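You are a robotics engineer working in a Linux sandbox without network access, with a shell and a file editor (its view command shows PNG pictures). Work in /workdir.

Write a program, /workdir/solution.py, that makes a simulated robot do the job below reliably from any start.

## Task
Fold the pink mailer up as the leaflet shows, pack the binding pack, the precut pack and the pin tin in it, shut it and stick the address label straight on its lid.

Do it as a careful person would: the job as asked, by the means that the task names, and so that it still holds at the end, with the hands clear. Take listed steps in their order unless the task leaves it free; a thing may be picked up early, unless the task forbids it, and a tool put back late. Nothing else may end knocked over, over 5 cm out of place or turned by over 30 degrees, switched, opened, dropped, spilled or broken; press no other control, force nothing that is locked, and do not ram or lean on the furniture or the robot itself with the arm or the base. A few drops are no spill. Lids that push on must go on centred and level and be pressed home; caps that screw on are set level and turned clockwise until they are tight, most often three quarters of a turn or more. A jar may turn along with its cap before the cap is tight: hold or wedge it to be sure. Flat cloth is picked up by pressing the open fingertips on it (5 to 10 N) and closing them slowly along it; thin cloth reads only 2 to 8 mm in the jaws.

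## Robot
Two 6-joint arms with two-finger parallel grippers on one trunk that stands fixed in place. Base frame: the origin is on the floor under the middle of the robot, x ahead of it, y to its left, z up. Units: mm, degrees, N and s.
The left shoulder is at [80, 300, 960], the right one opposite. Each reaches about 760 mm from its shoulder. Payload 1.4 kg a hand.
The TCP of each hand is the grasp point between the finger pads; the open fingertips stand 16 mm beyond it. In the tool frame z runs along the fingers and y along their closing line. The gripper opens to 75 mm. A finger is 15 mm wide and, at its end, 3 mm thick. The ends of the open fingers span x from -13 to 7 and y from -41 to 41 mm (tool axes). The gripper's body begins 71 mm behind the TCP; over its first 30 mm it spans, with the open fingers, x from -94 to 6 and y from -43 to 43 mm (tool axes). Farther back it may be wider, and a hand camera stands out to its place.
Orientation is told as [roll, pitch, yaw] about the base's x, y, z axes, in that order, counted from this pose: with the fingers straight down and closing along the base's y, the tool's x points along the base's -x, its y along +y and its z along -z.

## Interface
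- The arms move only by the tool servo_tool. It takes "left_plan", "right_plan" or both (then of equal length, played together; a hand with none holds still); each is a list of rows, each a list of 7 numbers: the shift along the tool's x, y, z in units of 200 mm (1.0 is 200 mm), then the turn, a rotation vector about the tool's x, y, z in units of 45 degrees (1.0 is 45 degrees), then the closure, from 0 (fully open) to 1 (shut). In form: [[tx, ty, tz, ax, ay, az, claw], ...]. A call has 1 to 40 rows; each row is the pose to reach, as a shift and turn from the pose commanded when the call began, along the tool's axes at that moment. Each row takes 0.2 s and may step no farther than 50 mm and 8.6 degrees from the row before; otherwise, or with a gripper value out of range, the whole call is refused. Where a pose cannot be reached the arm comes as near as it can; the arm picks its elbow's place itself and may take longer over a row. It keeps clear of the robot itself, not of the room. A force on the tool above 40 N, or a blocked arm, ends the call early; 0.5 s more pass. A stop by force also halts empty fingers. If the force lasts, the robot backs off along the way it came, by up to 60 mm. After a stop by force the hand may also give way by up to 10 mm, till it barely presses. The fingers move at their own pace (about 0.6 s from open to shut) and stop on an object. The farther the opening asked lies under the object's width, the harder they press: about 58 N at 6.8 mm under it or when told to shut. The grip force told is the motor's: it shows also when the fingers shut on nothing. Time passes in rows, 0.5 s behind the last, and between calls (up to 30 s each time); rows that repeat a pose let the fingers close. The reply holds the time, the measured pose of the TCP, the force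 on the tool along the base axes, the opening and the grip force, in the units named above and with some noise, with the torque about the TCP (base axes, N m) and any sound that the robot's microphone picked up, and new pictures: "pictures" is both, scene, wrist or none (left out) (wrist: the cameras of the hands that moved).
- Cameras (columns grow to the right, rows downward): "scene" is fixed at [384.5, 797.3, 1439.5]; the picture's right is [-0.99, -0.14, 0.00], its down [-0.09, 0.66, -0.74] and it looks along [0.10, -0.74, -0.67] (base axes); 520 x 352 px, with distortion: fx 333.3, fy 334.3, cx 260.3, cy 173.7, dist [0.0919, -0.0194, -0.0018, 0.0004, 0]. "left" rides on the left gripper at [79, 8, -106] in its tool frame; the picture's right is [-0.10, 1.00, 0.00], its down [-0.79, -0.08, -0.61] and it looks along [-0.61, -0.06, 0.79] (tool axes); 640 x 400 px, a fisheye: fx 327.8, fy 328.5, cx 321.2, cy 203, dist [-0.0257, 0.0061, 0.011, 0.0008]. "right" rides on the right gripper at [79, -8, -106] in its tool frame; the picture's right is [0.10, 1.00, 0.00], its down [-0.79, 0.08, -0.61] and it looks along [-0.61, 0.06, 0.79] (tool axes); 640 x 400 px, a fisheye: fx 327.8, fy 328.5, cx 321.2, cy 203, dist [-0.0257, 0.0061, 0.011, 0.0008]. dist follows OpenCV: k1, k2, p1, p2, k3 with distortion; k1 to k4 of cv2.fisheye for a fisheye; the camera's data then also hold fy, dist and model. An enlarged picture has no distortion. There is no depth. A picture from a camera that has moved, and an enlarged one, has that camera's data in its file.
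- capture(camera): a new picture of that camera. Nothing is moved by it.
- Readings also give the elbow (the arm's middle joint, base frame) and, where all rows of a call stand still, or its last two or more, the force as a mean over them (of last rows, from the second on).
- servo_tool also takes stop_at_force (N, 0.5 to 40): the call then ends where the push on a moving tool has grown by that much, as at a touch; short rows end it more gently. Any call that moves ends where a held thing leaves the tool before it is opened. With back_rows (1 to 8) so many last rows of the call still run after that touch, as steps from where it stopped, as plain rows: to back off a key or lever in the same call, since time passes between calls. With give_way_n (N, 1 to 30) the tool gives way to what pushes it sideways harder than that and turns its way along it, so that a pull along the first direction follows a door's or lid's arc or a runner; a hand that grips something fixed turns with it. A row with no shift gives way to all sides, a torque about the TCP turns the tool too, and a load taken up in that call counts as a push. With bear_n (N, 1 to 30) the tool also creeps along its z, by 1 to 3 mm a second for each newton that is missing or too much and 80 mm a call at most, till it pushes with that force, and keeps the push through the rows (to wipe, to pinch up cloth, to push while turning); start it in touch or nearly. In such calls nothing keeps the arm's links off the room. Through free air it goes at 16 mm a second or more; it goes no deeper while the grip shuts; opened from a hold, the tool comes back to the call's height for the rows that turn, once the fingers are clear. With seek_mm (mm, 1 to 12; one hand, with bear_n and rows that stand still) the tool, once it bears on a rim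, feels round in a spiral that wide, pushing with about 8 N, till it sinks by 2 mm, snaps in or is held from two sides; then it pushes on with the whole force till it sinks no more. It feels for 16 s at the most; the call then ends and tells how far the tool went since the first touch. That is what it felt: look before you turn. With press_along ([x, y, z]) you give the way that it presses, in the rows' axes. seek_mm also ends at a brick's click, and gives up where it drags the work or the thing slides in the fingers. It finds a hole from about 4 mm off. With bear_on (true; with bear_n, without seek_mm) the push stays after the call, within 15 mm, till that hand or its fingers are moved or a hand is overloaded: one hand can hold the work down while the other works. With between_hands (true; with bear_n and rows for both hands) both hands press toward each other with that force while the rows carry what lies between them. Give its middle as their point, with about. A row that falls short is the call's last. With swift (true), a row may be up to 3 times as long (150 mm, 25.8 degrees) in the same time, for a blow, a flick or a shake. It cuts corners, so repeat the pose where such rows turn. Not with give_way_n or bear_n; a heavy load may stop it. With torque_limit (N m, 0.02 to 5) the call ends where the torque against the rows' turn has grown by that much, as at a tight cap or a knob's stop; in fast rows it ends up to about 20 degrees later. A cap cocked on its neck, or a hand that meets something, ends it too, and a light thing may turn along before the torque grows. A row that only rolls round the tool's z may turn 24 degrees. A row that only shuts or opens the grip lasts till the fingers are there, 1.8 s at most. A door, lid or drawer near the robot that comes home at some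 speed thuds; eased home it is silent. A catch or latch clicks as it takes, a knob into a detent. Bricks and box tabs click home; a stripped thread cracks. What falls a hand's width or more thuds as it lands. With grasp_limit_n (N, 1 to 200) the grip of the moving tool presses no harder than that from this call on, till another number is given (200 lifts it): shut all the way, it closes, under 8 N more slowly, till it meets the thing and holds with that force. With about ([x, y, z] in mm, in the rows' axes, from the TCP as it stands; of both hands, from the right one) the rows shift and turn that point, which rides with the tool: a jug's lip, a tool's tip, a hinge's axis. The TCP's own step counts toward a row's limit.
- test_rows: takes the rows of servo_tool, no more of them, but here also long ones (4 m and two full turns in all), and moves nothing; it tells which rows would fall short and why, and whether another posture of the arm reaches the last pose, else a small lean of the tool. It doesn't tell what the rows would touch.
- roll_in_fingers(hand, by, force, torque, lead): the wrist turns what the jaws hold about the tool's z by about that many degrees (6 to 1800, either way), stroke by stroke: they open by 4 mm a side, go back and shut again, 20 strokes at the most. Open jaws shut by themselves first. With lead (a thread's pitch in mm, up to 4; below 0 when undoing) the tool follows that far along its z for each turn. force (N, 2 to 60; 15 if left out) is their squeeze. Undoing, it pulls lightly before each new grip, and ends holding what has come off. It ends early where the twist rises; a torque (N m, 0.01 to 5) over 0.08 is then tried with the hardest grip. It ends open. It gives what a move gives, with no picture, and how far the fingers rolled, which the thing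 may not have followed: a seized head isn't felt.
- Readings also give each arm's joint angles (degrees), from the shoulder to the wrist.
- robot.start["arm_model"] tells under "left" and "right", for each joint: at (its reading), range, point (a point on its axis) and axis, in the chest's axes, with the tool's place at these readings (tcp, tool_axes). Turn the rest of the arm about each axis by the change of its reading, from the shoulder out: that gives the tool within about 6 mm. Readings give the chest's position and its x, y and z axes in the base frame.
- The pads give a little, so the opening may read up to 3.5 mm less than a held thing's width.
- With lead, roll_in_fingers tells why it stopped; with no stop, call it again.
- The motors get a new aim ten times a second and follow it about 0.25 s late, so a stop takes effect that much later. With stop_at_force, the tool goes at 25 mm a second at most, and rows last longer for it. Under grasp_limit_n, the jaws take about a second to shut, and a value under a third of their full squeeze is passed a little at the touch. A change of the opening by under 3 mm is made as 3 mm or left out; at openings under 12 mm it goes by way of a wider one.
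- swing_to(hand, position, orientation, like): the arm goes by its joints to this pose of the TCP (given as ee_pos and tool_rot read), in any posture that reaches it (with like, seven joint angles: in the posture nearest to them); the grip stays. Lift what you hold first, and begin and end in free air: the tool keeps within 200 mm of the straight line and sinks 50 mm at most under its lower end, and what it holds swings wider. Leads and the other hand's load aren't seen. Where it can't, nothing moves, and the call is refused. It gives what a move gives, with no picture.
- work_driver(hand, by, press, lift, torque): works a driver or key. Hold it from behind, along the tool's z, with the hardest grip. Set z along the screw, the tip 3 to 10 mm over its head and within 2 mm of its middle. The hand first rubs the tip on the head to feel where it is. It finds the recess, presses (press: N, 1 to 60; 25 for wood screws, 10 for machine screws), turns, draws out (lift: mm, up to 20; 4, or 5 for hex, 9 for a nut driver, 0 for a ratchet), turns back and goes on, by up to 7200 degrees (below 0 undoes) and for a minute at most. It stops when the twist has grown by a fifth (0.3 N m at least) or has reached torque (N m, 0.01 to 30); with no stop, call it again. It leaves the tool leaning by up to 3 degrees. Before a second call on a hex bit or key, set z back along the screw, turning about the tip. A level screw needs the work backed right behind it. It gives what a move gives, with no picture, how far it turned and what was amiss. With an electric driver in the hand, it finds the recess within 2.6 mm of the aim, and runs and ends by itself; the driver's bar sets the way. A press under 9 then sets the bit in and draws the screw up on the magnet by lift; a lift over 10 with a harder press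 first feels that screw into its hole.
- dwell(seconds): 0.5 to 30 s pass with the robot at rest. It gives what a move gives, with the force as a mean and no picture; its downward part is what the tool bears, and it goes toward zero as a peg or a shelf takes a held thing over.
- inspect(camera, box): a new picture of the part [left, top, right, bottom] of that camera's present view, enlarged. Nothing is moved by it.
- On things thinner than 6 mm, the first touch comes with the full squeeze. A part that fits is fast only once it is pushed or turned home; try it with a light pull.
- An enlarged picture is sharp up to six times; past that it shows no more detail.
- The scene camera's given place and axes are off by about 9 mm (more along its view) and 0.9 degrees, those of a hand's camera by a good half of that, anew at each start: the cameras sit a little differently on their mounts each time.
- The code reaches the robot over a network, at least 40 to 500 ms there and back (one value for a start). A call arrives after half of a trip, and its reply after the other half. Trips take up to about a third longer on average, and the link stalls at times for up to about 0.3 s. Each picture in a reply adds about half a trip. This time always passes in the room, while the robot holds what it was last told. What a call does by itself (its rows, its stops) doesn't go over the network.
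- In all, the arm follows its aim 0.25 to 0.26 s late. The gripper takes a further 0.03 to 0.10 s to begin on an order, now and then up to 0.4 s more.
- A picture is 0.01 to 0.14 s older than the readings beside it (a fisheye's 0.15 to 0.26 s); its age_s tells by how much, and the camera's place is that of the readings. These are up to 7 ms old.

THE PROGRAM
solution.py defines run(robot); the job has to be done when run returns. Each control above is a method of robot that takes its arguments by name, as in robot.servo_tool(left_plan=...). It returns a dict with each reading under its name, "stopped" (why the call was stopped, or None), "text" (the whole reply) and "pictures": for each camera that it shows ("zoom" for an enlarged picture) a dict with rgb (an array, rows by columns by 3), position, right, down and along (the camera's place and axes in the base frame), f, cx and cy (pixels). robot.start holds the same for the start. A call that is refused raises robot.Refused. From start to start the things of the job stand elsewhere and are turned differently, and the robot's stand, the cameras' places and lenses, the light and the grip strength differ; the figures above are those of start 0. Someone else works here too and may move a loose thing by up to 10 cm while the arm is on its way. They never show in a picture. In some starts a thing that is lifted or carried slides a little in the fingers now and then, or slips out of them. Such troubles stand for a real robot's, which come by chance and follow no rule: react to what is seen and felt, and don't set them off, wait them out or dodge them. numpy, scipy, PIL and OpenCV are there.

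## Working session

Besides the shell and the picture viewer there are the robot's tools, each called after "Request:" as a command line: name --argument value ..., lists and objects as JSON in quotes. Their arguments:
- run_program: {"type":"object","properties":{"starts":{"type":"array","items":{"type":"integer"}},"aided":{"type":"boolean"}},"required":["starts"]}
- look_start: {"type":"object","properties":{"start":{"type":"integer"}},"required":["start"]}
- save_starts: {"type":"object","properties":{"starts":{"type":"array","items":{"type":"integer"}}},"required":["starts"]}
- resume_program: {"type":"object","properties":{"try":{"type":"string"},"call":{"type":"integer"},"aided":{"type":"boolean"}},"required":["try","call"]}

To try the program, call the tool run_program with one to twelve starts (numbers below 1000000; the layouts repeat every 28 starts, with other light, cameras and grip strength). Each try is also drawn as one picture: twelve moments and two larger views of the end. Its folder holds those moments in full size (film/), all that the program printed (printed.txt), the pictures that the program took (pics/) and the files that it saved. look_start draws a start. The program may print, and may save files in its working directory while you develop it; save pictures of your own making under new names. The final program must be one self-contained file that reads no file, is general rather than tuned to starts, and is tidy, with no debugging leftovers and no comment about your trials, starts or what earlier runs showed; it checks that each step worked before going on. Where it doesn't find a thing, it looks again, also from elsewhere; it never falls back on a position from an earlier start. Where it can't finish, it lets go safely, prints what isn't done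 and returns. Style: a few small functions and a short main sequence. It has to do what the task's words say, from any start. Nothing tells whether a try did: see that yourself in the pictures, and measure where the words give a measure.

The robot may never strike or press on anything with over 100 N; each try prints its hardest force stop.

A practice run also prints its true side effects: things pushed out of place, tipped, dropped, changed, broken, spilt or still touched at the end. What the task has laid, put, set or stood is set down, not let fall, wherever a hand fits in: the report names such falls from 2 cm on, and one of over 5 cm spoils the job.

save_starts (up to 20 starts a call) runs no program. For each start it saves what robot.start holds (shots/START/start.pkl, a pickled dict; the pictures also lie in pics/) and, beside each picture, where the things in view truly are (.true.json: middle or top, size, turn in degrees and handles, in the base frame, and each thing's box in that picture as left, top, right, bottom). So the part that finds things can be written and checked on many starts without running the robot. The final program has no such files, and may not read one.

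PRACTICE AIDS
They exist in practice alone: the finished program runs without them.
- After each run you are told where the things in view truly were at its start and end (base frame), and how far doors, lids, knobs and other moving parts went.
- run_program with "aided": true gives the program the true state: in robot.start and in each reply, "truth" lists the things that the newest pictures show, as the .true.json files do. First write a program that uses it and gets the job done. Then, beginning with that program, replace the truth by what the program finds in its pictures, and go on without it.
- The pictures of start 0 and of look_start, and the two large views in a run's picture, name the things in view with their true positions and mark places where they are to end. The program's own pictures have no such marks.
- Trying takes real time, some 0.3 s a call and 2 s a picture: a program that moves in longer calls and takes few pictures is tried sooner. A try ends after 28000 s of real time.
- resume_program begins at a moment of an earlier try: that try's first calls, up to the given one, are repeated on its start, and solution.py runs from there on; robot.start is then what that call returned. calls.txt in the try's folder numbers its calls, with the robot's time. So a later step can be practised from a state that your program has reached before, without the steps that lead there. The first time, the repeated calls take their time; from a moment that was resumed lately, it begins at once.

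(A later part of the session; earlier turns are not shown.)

```bash
cd /workdir && ls && wc -l final/*.py
```

```text
__pycache__
calib1.pkl
calib2.pkl
clean078.py
clean079.py
edges.pkl
exp
final
final_078
out.txt
pics
runs
shots
solution.py
spheres.pkl
src
start0
tools
view
   127 final/a_math.py
   110 final/b_arm.py
   119 final/c_mailer.py
   228 final/d_rig.py
   147 final/dev.py
    94 final/e_view.py
   188 final/f_see.py
   116 final/g_calibrate.py
   176 final/h_bench.py
   157 final/i_poses.py
   112 final/j_plan.py
   189 final/k_packs.py
   336 final/l_walls.py
   155 final/m_lid.py
   137 final/n_label.py
    70 final/z_main.py
  2461 total
```

```bash
cd /workdir && cat final/m_lid.py
```

```text
# ---------------------------------------------------------------- packing

def misplaced(rig, name):
    stage = STAGES[name]
    return stage.ease(rig, rig.box.M) < min(0.6 * stage.ease(rig, rig.places[name]), 0.5)


def place_box(rig):
    """Has the open box stand free where it can be packed."""
    look(rig)
    if misplaced(rig, 'packing'):
        hold_wall(rig.left, rig.places['packing'])
    release(rig.left)


def lies_in_box(hand, pack):
    views = approach(hand, lifted(slot(pack), 100), hand.gap)
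    inside = apply(hand.rig.box.M, level(np.arange(-84, 85, 2), np.arange(-54, 55, 2), 16))
    return max(view.plan(pack.shows(view), inside).mean() for view in views) > 0.03


def stow(rig, pack):
    """Puts a pack into its slot in the box."""
    hand = rig.hand(pack.side)
    place_box(rig)
    hand.other.rest()
    if pack.T is None:
        if lies_in_box(hand, pack):
            return
        find_pack(rig, pack)
    if packing_ease(rig, pack, pack.T) < 0.2:
        park(rig, pack, rig.box.points())
        hand.other.rest()
    grasp = max(grasps(pack.across, [pack.rake]), key=lambda G: grasp_ease(hand, pack, pack.T, G))
    pick(hand, pack, grasp)
    approach(hand, lifted(slot(pack), 95), 0, 45)
    put(hand, pack, grasp, rig.box.M @ slot(pack) @ inv(grasp), lifted)
    if not lies_in_box(hand, pack):
        raise Failed(f'the {pack.name} is not in the box')


# ---------------------------------------------------------------- the lid

def hold_lid(rig, lid, stage):
    """Has the left hand hold the lid, across its flat wing, at this angle, with the box where a stage needs it."""
    left, box = rig.left, rig.box
    if not left.hold:
        rig.right.rest()
        if box.angles['lid'] < -20:
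            place_box(rig)
        take_hold(left, 'lid', lambda angles: lid_clamp(angles['lid']), 40, 90)
    left.move(*[box.M @ lid_clamp(angle) for angle in sweep(box.angles['lid'], lid, 8)], step=15, hold=1)
    left.grip = lid_clamp(lid)
    box.expect({'lid': lid}, 4)
    if misplaced(rig, stage):
        rig.right.rest()
        carry(left, rig.places[stage])
    left.reach(box.M @ left.grip, 3)


def wrap_flap(hand, name, peak):
    """Pushes a flap of the lid round with one finger, and pinches it over against the other."""
    rig, box, holder = hand.rig, hand.rig.box, hand.other
    approach(hand, *flap_entry(name, box.angles)[0])
    angles, held = box.angles, inv(holder.pose()) @ box.M
    hand.move(*[(box.M @ T, gap) for T, gap in flap_entry(name, angles)], step=20)
    box.expect({name: 45}, 25)
    stops = [flap_stop(name, angles, a, np.interp(a, (peak - 35, peak - 5), (26, 0))) for a in sweep(angles[name], peak, 15)]
    hand.steer(stops, lambda: holder.pose() @ held, limit=5, within=5)
    note_peak(rig)
    rig.wait(30)
    leave = [(box.M @ T, gap) for T, gap, _ in (flap_stop(name, angles, share * peak) for share in (0.86, 0.7, 0.52))]
    hand.move(*leave, (backed(leave[-1][0], 45), 74), step=15)
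    box.expect({name: 0.6 * peak}, 8)
    box.expect({'lid': angles['lid']}, 4)
    look(rig, hand)


def fold_flap(hand, name, wanted):
    box, peak = hand.rig.box, wanted / 0.6
    for _ in range(4):
        if box.angles[name] < wanted - 6:
            wrap_flap(hand, name, peak)
            peak = min(peak + np.clip((wanted - box.angles[name]) / 0.6, 5, 15), 175)
    check(box, name, wanted - 8, 115)


def fold_tuck(rig):
    hold_lid(rig, 15, 'packing')
    fold_flap(rig.right, 'tuck', 70)


def fold_right_wing(rig):
    hold_lid(rig, -8, 'packing')
    fold_flap(rig.right, 'right wing', 92)


def fold_left_wing(rig):
    look(rig)
    take_hold(rig.right, 'tuck', lambda angles: tuck_clamp(angles['lid'], angles['tuck']), 40, 55)
    release(rig.left)
    fold_flap(rig.left, 'left wing', 92)


def hook_lid(rig):
    """Pinches the tuck in against the lid, and leads it down behind the front wall, while the left hand holds the box."""
    left, right, box = rig.left, rig.right, rig.box
    off = bear_on_wall(left, CLEAR_OF_WING, 8)
    T, gap, _ = hook_stop(box.angles['lid'], box.angles['tuck'], 18, 6)
    approach(right, backed(T, 25), gap)
    lid, tuck = box.angles['lid'], box.angles['tuck']
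    T, gap, _ = hook_stop(lid, tuck, 18, 6)
    right.move((box.M @ T, gap), step=15, hold=1)
    pinched = np.clip(52, lid, lid + 22)
    stops = [hook_stop(lid + (pinched - lid) * t * t, tuck + (119 - tuck) * min(1.3 * t, 1), 18 - 22 * t)
             for t in (0.25, 0.45, 0.62, 0.8, 1)]
    stops += [hook_stop(angle, 119, np.interp(angle, (40, 65), (-4, 0))) for angle in sweep(pinched, 72, 9)[1:]]
    box.expect({'lid': 45}, 25)
    right.steer(stops, box.M, limit=3, within=3, step=8)
    note_peak(rig)
    left.move(*off, step=10)


def shut(rig):
    right, box = rig.right, rig.box
    rig.left.rest()
    release(right)
    box.expect({'lid': box.angles['lid']}, 8)
    look(rig, right)
    if box.angles['lid'] < 70:
        hook_lid(rig)
    else:
        approach(right, lifted(lid_press(73)[0], 20), 40)
    pad, T = finger(-27), box.M @ lid_press(90)[0]
    right.steer([lid_press(angle) for angle in (73, 75, 78, 83, 90)], box.M, limit=3, within=3, point=pad, step=8)
    for force in (4, 8, 14):
        right.move(right.loaded(T, -force * UP, pad), hold=2)
    jammed = (apply(right.pose(), pad) - apply(T, pad))[2] > 2
    right.move(T, lifted(T, 90), step=15)
    box.expect({'lid': 90, 'tuck': 90}, 4)
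    rig.wait(10)
    if jammed:
        raise Failed('the lid does not go home')
    if has_sprung_up(rig):
        raise Failed('the lid has sprung up again')
    box.expect({'lid': 90}, 2)


def has_sprung_up(rig):
    rig.rest()
    rig.box.expect({'lid': rig.box.angles['lid']}, 8)
    look(rig)
    return rig.box.angles['lid'] < 80
```

```bash
cd /workdir && cat final/n_label.py final/z_main.py
```

```text
# ---------------------------------------------------------------- the label

def label_pattern(height, band, front):
    """Points in a band about the label's outline, from a place near its front on: weighted up inside, down outside."""
    step = band / 3
    points = grid(np.arange(-54 + step / 2, 54, step), np.arange(69 - step / 2, front, -step), [height])
    outside = (abs(points[:, :2]) - (30, 45)).max(1)
    points, inside = points[abs(outside) < band], outside[abs(outside) < band] < 0
    return points, np.where(inside, 1 / inside.sum(), -1 / (~inside).sum())


def whiteness(view, height):
    """What sets the label off from the dark feeder, or from the pink lid."""
    return np.clip((view.light / view.bright - 0.5) / 0.3 if height == FEEDER else 1 - view.pink / (2 * PINK), 0, 1)


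def fit_label(view, L, height):
    """The pose near L of the label at this height, and how well its edges stand out there."""
    image, front = whiteness(view, height), -15 if height == FEEDER else -69
    for band, span in ((18, 24), (9, 8), (4.5, 3), (4.5, 1)):
        L, score = search_near([view], [image], *label_pattern(height, band, front), L, span, 0.6 * span)
    return L, score


def label_roll(hand, L):
    """The roll of the hand with which the label is best taken."""
    return max((90, -90), key=lambda roll: min(hand.solve(lifted(L, FEEDER) @ label_grasp(roll))[1], 12))


def search_label(view, places, yaws):
    return search([view], [whiteness(view, FEEDER)], *label_pattern(FEEDER, 24, -15), places, yaws)[0]


def find_label(rig):
    """Looks for the label on its feeder, and makes sure of it from near by."""
    right = rig.right
    for view in overviews(rig):
        L = search_label(view, grid(range(380, 800, 12), range(-560, 100, 12)), range(-150, -29, 10))
        for _ in range(3):
            T = backed(lifted(L, FEEDER) @ at(0 * UP, lean(90, 42, label_roll(right, L))), 115)
            if right.solve(T)[1] < 0:
                break
            right.travel(T, 75)
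            near, guess = hand_view(right), L
            L = search_label(near, L[:2, 3] + grid(*[range(-110, 111, 10)] * 2), yaw_of(L) + np.arange(-30, 31, 10))
            L, score = fit_label(near, L, FEEDER)
            note_label(rig, L, score)
            if score > 0.65 and norm(change(guess, L)) < 30:
                return L
    raise Failed('the label was not found')


def take_label(rig):
    """Peels the label off by its free end; returns the roll that the hand holds it with."""
    right, L = rig.right, find_label(rig)
    roll = label_roll(right, L)

    def beside(back, height=0):
        return L @ pose((0, -back, FEEDER + height)) @ label_grasp(roll)

    right.travel(beside(35, 45), 75)
    L, score = fit_label(hand_view(right), L, FEEDER)
    note_label(rig, L, score)
    if score < 0.45:
        raise Failed('the label has been moved')
    right.move((beside(35), 26), step=15)
    right.reach(beside(35))
    right.reach(beside(0))
    if right.pinch(25) < 0.2:
        raise Failed('the label is not between the fingers')
    right.load = functools.partial(lay_label, right, lifted(L, FEEDER), roll)
    right.move(beside(4, 10), beside(10, 25), beside(20, 60), step=6, careful=True)
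    return roll


def lay_label(hand, place, roll):
    """Lays the held label down, its far end first."""
    hand.travel(place @ label_stop(roll, 70), load=70)
    hand.load = None
    for height in (55, 42, 35, 27, 20, 13):
        hand.reach(place @ label_stop(roll, height))
        note_label(hand.rig)


def press_label(hand, u, v):
    T = hand.rig.box.M @ label_press(u, v)
    hand.move(lifted(T, 20), T, hand.loaded(T, -6 * UP), step=10, hold=2)
    return [T, lifted(T, 20)]


def label_on_lid(rig):
    """The label's pose on the lid, seen from above; None if it is not there."""
    views = approach(rig.left, OVER_LID, 75)
    L, score = fit_label(views[1], rig.box.M, LID)
    note_label(rig, L, score)
    rig.left.rest()
    return L if score > 0.4 else None


def stick_label(rig):
    """Lays the label on the lid, where the left hand holds it down while the right one lets go."""
    left, right, box = rig.left, rig.right, rig.box
    rig.rest()
    if label_on_lid(rig) is not None:
        return
    roll = take_label(rig)
    approach(right, lifted(label_stop(roll, 85), LID), 0, 70)
    approach(left, OVER_LID, 75)
    if right.opening() < 0.2:
        raise Failed('the label has slipped out')
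    lay_label(right, lifted(box.M, LID), roll)
    left.travel(lifted(box.M @ label_press(0, 25), 40), 0)
    off = press_label(left, 0, 25)
    T = right.target()
    right.set_gap(6, hold=3)
    right.move(*[pose(box.M[:3, :3] @ way) @ T for way in ((0, -22, 0), (30, -28, 10), (80, -28, 27))], step=6)
    right.rest()
    left.move(*off, step=10)


def smooth_label(rig):
    approach(rig.left, lifted(label_press(18, 32), 50), 0)
    for u, v in ((18, 32), (-18, 32), (-18, 0), (0, 0), (18, 0), (18, -32), (-18, -32), (0, -35)):
        rig.left.move(*press_label(rig.left, u, v), step=10)


def check_label(rig):
    if has_sprung_up(rig):
        shut(rig)
    L = label_on_lid(rig)
    if L is None:
        raise Failed('the label is not seen on the lid')
    u, v, *_, turn = change(rig.box.M, L)
    if abs(turn) > 5 or abs(u) > 20 or abs(v) > 12:
        raise Failed(f'the label sits {np.hypot(u, v):.0f} mm off the middle and {abs(turn):.0f} degrees askew')


# ---------------------------------------------------------------- the job

def let_go(rig):
    """Sets down what the hands carry, opens them, draws them back from whatever they touch and takes them to their rests."""
    for hand in rig.hands:
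        with contextlib.suppress(Failed):
            if hand.load and hand.opening() > 0.2:
                hand.load()
        T, hand.hold, hand.load = hand.pose(), None, None
        with contextlib.suppress(Failed):
            hand.move(T, (T, min(hand.opening() + 15, 75)), hold=2)
            hand.move(*[P for P in (backed(T, 30), lifted(backed(T, 60), 20)) if ease(hand, P, 0, NOTHING) > 0.3] or [T])
        hand.settle()
    for hand in rig.hands:
        with contextlib.suppress(Failed):
            hand.rest()


def look_anew(rig):
    """Finds out how the mailer lies after a mishap."""
    try:
        look(rig)
    except Failed:
        rig.box.M = find_mailer(rig, rig.box.angles, 0.55)
        look(rig)


def attempt(rig, step, *arguments, tries=4):
    """Does a step, and does it anew if it fails."""
    for count in range(tries):
        try:
            if count and rig.bench:
                look_anew(rig)
            return step(rig, *arguments)
        except (Failed, ValueError) as trouble:
            print(trouble)
            let_go(rig)
    raise Failed(f'{step.__name__} failed {tries} times')


def job(rig):
    return [('find the mailer', calibrate),
            ('find the packs', plan),
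            *[(f'move the {pack.name} aside', move_aside, pack) for pack in rig.packs],
            ('raise the front wall', fold_front),
            ('raise the back wall', fold_back),
            ('build the left wall', build_side, 1),
            ('build the right wall', build_side, -1),
            *[(f'pack the {pack.name}', stow, pack) for pack in rig.packs],
            ('fold the tuck', fold_tuck),
            ('fold the right wing', fold_right_wing),
            ('make room for the left wing', hold_lid, -8, 'shutting'),
            ('fold the left wing', fold_left_wing),
            ('shut the lid', shut),
            ('stick the label on', stick_label),
            ('press the label down', smooth_label),
            ('check lid and label', check_label)]


def run(robot):
    rig = Rig(robot)
    steps = job(rig)
    with contextlib.suppress(Failed):
        while steps:
            attempt(rig, *steps[0][1:])
            del steps[0]
    let_go(rig)
    print('Not done: ' + ', '.join(step[0] for step in steps) if steps else 'The mailer is packed, shut and labelled.')
```

```bash
cd /workdir && cat final/d_rig.py final/e_view.py
```

```text
# ---------------------------------------------------------------- moving the hands

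class Hand(Arm):
    """One arm with its gripper. Poses are true ones; its flaws tell how they differ from the motors' readings."""

    def __init__(self, rig, name, side):
        super().__init__(side)
        self.rig, self.name = rig, name
        self.motors, self.flaws = Arm(side), np.zeros(18)
        self.aim, self.gap = self.reading(), self.opening()
        self.camera = inv(self.aim) @ camera_pose(rig.reply['pictures'][name])
        self.home = at((70, 540 * side, 955), lean(88 * side, 0))
        self.hold, self.grip, self.load = None, EYE, None

    @property
    def other(self):
        return self.rig.hand(-self.side)

    def reading(self):
        turn = Rotation.from_euler('xyz', self.rig.reply[self.name + '_tool_rot'], degrees=True)
        return pose(self.rig.reply[self.name + '_ee_pos'], turn.as_matrix() @ DOWN)

    def opening(self):
        return self.rig.reply[self.name + '_finger_gap']

    def joints(self, motor_pose=None):
        q = self.motors.solve(self.reading() if motor_pose is None else motor_pose)[0]
        return q + slack(q, self.flaws)

    def motor_joints(self, q):
        return q - slack(q - slack(q, self.flaws), self.flaws)

    def margin(self, q):
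        return self.motors.margin(self.motor_joints(q))

    def shapes(self, q):
        """The arm's balls as they truly lie, and as the robot, which keeps clear of itself, believes them to."""
        return np.stack([self.balls(q), self.motors.balls(self.motor_joints(q))], -3)

    def room(self, q, gap, things, load=0):
        """How far the arm and its load stay from the table and from a tree of points, and how far from the stand."""
        fingers = [(0, y, z) for y in (gap / 2 + 2, -gap / 2 - 2) for z in (10, -20)] + [(-45, 0, -35), (0, 0, 10)]
        shapes, radii = self.shapes(q), np.r_[RADII[1:], 7, 12, 7, 12, 20, load or -99]
        centres = np.concatenate([shapes[..., 0, 1:, :], apply(self.forward(q), fingers)], -2)
        away = np.minimum(things.query(centres, distance_upper_bound=150)[0], 150)
        return (centres[..., 2] - TABLE - radii).min(-1), (away - radii).min(-1), stand_gap(shapes)

    def pose(self):
        return self.forward(self.joints())

    def target(self):
        return self.forward(self.joints(self.aim))

    def motor_pose(self, T):
        q, margin = self.solve(T)
        if margin < -4:
            raise Failed(f'the {self.name} hand cannot reach its work')
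        return self.motors.forward(self.motor_joints(q))

    def move(self, *stops, **options):
        return self.rig.move({self: stops}, **options)

    def set_gap(self, gap, hold=2, **options):
        return self.move((self.target(), gap), hold=hold, **options)

    def pinch(self, force):
        """Shuts the fingers where they are; returns the thickness of what they hold."""
        self.set_gap(0, hold=6, grasp_limit_n=force)
        return self.opening()

    def settle(self):
        """Tells the robot the aimed pose outright, so that small steps do not add up to an error."""
        turn = Rotation.from_matrix(self.aim[:3, :3] @ DOWN).as_euler('xyz', degrees=True)
        with contextlib.suppress(Failed):
            self.rig.call('swing_to', hand=self.name, position=self.aim[:3, 3].tolist(), orientation=turn.tolist())

    def steer(self, stops, frame=EYE, push=None, limit=4, within=99, point=TIP, **options):
        """Follows stops (pose, gap, directions); the push along the directions grows until the tool keeps up."""
        push = np.zeros(len(stops[0][2])) if push is None else push
        for T, gap, ways in stops:
            for _ in range(4):
                F = frame() if callable(frame) else frame
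                D = np.asarray(ways) @ F[:3, :3].T
                self.move((self.loaded(F @ T, push @ D, point), gap), **options)
                lag = D @ (apply(F @ T, point) - apply(self.pose(), point))
                push = push + 0.7 * np.linalg.solve(D @ self.compliance(F @ T, point) @ D.T, lag)
                push *= min(1, limit / (norm(push) + 1e-9))
                if norm(lag) < within:
                    break
        return push

    def reach(self, T, within=2, **options):
        self.steer([(T, self.gap, XYZ)], limit=3, within=within, hold=1, **options)

    def travel(self, T, gap=None, load=0):
        """Goes through free air to T, round whatever is in the way; load is the radius of what the hand carries."""
        gap = self.gap if gap is None else gap
        postures = find_route(self, self.joints(self.aim), self.solve(T)[0], max(gap, self.gap), load)
        self.move(*[(P, gap) for P in self.forward(postures[1:-1])], (T, gap), step=45, careful=load > 0)
        self.settle()

    def rests(self):
        return norm(change(self.target(), self.home)) < 30

    def rest(self):
        if not self.rests():
            self.travel(self.home)


def slack(q, flaws):
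    return flaws[:6] + flaws[12:] * np.radians(q - Q_MIDDLE)


class Rig:
    """The robot, and what it knows of its workplace."""

    def __init__(self, robot):
        self.robot, self.reply, self.heard = robot, robot.start, ''
        self.hands = self.left, self.right = Hand(self, 'left', 1), Hand(self, 'right', -1)
        self.scene = View(robot.start['pictures']['scene'])
        self.scene_flaws, self.trunk_flaws = np.zeros(6), np.zeros(3)
        self.tints, self.sightings = {}, []
        self.box = self.bench = None
        self.packs, self.places = new_packs(), {}

    def hand(self, side):
        return self.left if side > 0 else self.right

    def loose_packs(self):
        return [pack for pack in self.packs if pack.T is not None]

    def things(self, *but):
        """A tree of points on all that stands in the hands' way."""
        known = [self.box, self.bench, *self.loose_packs()]
        points = np.vstack([(0, 0, 0)] + [thing.points() for thing in known if thing and thing not in but])
        return cKDTree(points[abs(points[:, 2] - TABLE) > 5])

    def call(self, tool, **arguments):
        try:
            reply = getattr(self.robot, tool)(**arguments)
        except self.robot.Refused as refusal:
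            raise Failed(f'{tool} was refused: {refusal}') from None
        if 'left_ee_pos' in reply:
            self.reply = reply
        self.heard += reply.get('heard') or ''
        return reply

    def rest(self):
        for hand in self.hands:
            hand.rest()

    def wait(self, seconds):
        self.call('dwell', seconds=seconds)

    def move(self, paths, step=25, hold=0, careful=False, **options):
        """Moves hands together along their stops, each a pose or (pose, gap); careful: a lost hold is a failure."""
        ends = {}
        for hand, stops in paths.items():
            stops = [s if isinstance(s, tuple) else (s, hand.gap) for s in stops]
            ends[hand] = [(hand.motor_pose(T), gap) for T, gap in stops]
        rows = in_rows(ends, step, hold)
        for _ in range(40):
            count = self.play({hand: r[:40] for hand, r in rows.items()}, options)
            lost = self.reply['stopped']
            if lost:
                kept = {hand: [(hand.aim, hand.gap)] * len(next(iter(rows.values()))) for hand in self.hands}
                for hand in self.hands:
                    hand.aim = hand.reading()
                if careful or 'held thing' not in lost:
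                    raise Failed(lost)
                rows = in_rows({hand: r[count - 1:] for hand, r in (kept | rows).items()}, 45, 0)
            else:
                rows = {hand: r[count:] for hand, r in rows.items()}
            if not all(rows.values()):
                return

    def play(self, rows, options):
        """Plays up to 40 rows; returns how many were begun."""
        plans = {}
        for hand, stops in rows.items():
            steps = change(hand.aim, np.array([T for T, _ in stops])) / (200, 200, 200, 45, 45, 45)
            plans[hand.name + '_plan'] = np.c_[steps, [np.clip(1 - gap / 75, 0, 1) for _, gap in stops]].tolist()
        reply = self.call('servo_tool', **plans, **options)
        for hand, stops in rows.items():
            hand.aim, hand.gap = stops[-1]
        for hand in rows:
            if any(key.startswith(hand.name + ' hand out of reach') for key in reply):
                hand.aim = hand.reading()
                raise Failed(f'the {hand.name} hand fell short of its way')
        words = (reply['stopped'] or '').split()
        return int(words[words.index('row') + 1].rstrip(':')) if 'row' in words else len(stops)


def in_rows(ends, step, hold):
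    """Cuts the hands' stops into rows that are short enough for the robot."""
    starts = {hand: [(hand.aim, hand.gap)] + stops[:-1] for hand, stops in ends.items()}
    legs = {hand: change(*(np.array([T for T, _ in stops]) for stops in (starts[hand], ends[hand]))) for hand in ends}
    turn = 8.4 if step > 40 else 7
    counts = np.max([np.maximum(norm(d[:, :3]) / step, norm(d[:, 3:]) / turn) for d in legs.values()], 0).astype(int) + 1
    rows = {hand: [(T @ nudge(d * i / n), gap + (last - gap) * i / n)
                   for (T, gap), (_, last), d, n in zip(starts[hand], ends[hand], legs[hand], counts) for i in range(1, n + 1)]
            for hand in ends}
    return {hand: r + r[-1:] * hold for hand, r in rows.items()}


def find_route(hand, first, last, gap, load):
    """Postures that lead from one to another, clear of the table, what is on it, the stand and the other arm."""
    things, other = hand.rig.things(), hand.other.shapes(hand.other.joints())

    def judge(vias):
        ends = [first, *np.clip(vias, Q_LOW + 8, Q_HIGH - 8).reshape(-1, 6), last]
        q = np.vstack([first] + [np.linspace(a, b, int(abs(b - a).max() / 3.5) + 2)[1:] for a, b in zip(ends, ends[1:])])
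        room, tool = np.min([*hand.room(q, gap, things, load), arm_gap(hand.shapes(q), other)], 0), hand.forward(q)
        wanted = np.minimum(*(room[k] + 0.2 * norm(tool[:, :3, 3] - tool[k, :3, 3]) for k in (0, -1)))
        return (room - np.minimum(wanted, 25)).min(), q

    drawn, chance = vec(0, -22, 8, 10, 0, 0), np.random.default_rng(0)
    plain = [np.empty((0, 6)), [first + drawn, last + drawn], [first + drawn], [last + drawn]]
    wider = ([q + k * drawn + chance.normal(0, 5 * k, 6) * (1, 0.6, 1.5, 2, 2, 2) for q in (first, last)]
             for k in np.linspace(0.5, 3, 150))
    best = (-np.inf, None)
    for vias in itertools.chain(plain, wider):
        best = max(best, judge(np.array(vias)), key=lambda route: route[0])
        if best[0] > -4:
            break
    return best[1]


# ---------------------------------------------------------------- pictures

def camera_pose(picture):
    u, _, vt = np.linalg.svd(np.column_stack([picture['right'], picture['down'], picture['along']]))
    return pose(picture['position'], u @ vt)


class View:
    """A picture with its lens; T is the camera's pose."""

    def __init__(self, picture):
        self.rgb, self.T = picture['rgb'], camera_pose(picture)
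        self.focus = vec(picture['f'], picture.get('fy') or picture['f'])
        self.centre = vec(picture['cx'], picture['cy'])
        self.fisheye = picture.get('model') == 'fisheye'
        self.lens = picture.get('dist', np.zeros(5))

    def project(self, points):
        p = (points - self.T[:3, 3]) @ self.T[:3, :3]
        k = self.lens
        if self.fisheye:
            angle = np.arctan2(norm(p[..., :2]), p[..., 2])
            xy = unit(p[..., :2]) * (angle * np.polyval([*k[3::-1], 1], np.minimum(angle ** 2, 1.8)))[..., None]
        else:
            xy = p[..., :2] / np.maximum(p[..., 2:], 1)
            r2 = np.minimum((xy ** 2).sum(-1, keepdims=True), 2)
            xy = xy * (np.polyval([k[4], k[1], k[0], 1], r2) + 2 * xy @ [[k[3]], [k[2]]]) + r2 * (k[3], k[2])
        return np.float32(xy * self.focus + self.centre)

    def sample(self, image, pixels, outside=0):
        """The image's values at these pixels (an array of rows of them)."""
        return cv2.remap(image, pixels, None, cv2.INTER_LINEAR, borderValue=outside)

    def develop(self, tint, hands):
        """Takes the colour cast out, and marks what is pink, what the arms leave clear and what is not dark either."""
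        self.colour = cv2.GaussianBlur(np.float32(self.rgb / tint), (0, 0), 0.7)
        self.light = self.colour.mean(2)
        self.red, self.blue = ((self.colour[..., k] - self.colour[..., 1]) / (self.light + 20) for k in (0, 2))
        self.pink = np.min([self.red + self.blue, 4 * self.blue + 0.25, 2.5 * self.red], 0)
        self.bright = np.percentile(self.light, 80)
        self.clear = np.ones(self.light.shape, np.float32)
        for hand in hands:
            self.hide(hand.balls(hand.joints())[-8:], RADII[-8:])
        lit = self.light > np.where(self.pink > PINK, 0.2, 0.4) * self.bright
        self.open = self.clear * cv2.erode(np.float32(lit), np.ones((3, 3)))
        return self

    def hide(self, balls, radii):
        away = norm(balls - self.T[:3, 3])
        ahead = (balls - self.T[:3, 3]) @ self.T[:3, 2] > np.maximum(0.3 * away, 2 * radii)
        pixels, sizes = np.int32(self.project(balls)).tolist(), self.focus[0] * (2.4 * radii + 8) / away
        for k in np.flatnonzero(ahead[1:] & ahead[:-1]):
            cv2.line(self.clear, pixels[k], pixels[k + 1], 0, int(sizes[k:k + 2].max()))

    def plan(self, image, points):
        """The image's values at a grid of points; 0 where they are not in view."""
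        return self.sample(image, self.project(points))


def tint_of(rgb):
    """The colour cast of a picture, from its bright and nearly grey parts."""
    pixels = cv2.blur(np.float32(rgb), (3, 3))[::4, ::4].reshape(-1, 3) + 4
    red, _, blue = np.log(pixels / pixels[:, 1:2]).T
    grey = (pixels[:, 1] > 90) & (pixels.max(1) < 250) & (red + blue < 0.1) & (abs(red - 0.1) < 0.2) & (blue > -0.4)
    if grey.sum() < 50:
        return vec(1.1, 1, 0.9)
    return np.exp([np.median(red[grey]), 0, np.percentile(blue[grey], 65)])


def photograph(rig, camera, reply):
    """The reply's picture, from where the camera truly is."""
    view = View(next(iter(reply['pictures'].values())))
    if camera == 'scene':
        view.T = rig.scene.T @ nudge(rig.scene_flaws) @ inv(rig.scene.T) @ view.T
    else:
        hand = getattr(rig, camera)
        view.T = hand.pose() @ hand.camera @ nudge(hand.flaws[6:12])
    return view.develop(rig.tints.setdefault(camera, tint_of(view.rgb)), rig.hands)


def hand_view(hand):
    hand.move(hand.target(), hold=2)
    return photograph(hand.rig, hand.name, hand.rig.call('capture', camera=hand.name))


def scene_view(rig, points=None):
    """The scene camera's picture, enlarged about these points if any are given."""
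    if points is None:
        return photograph(rig, 'scene', rig.call('capture', camera='scene'))
    pixels, size = rig.scene.project(points), rig.scene.rgb.shape[1::-1]
    low, high = np.clip(pixels.min(0) - 20, 0, np.subtract(size, 60)), np.clip(pixels.max(0) + 20, 60, size)
    return photograph(rig, 'scene', rig.call('inspect', camera='scene', box=np.int32([*low, *high]).tolist()))
```

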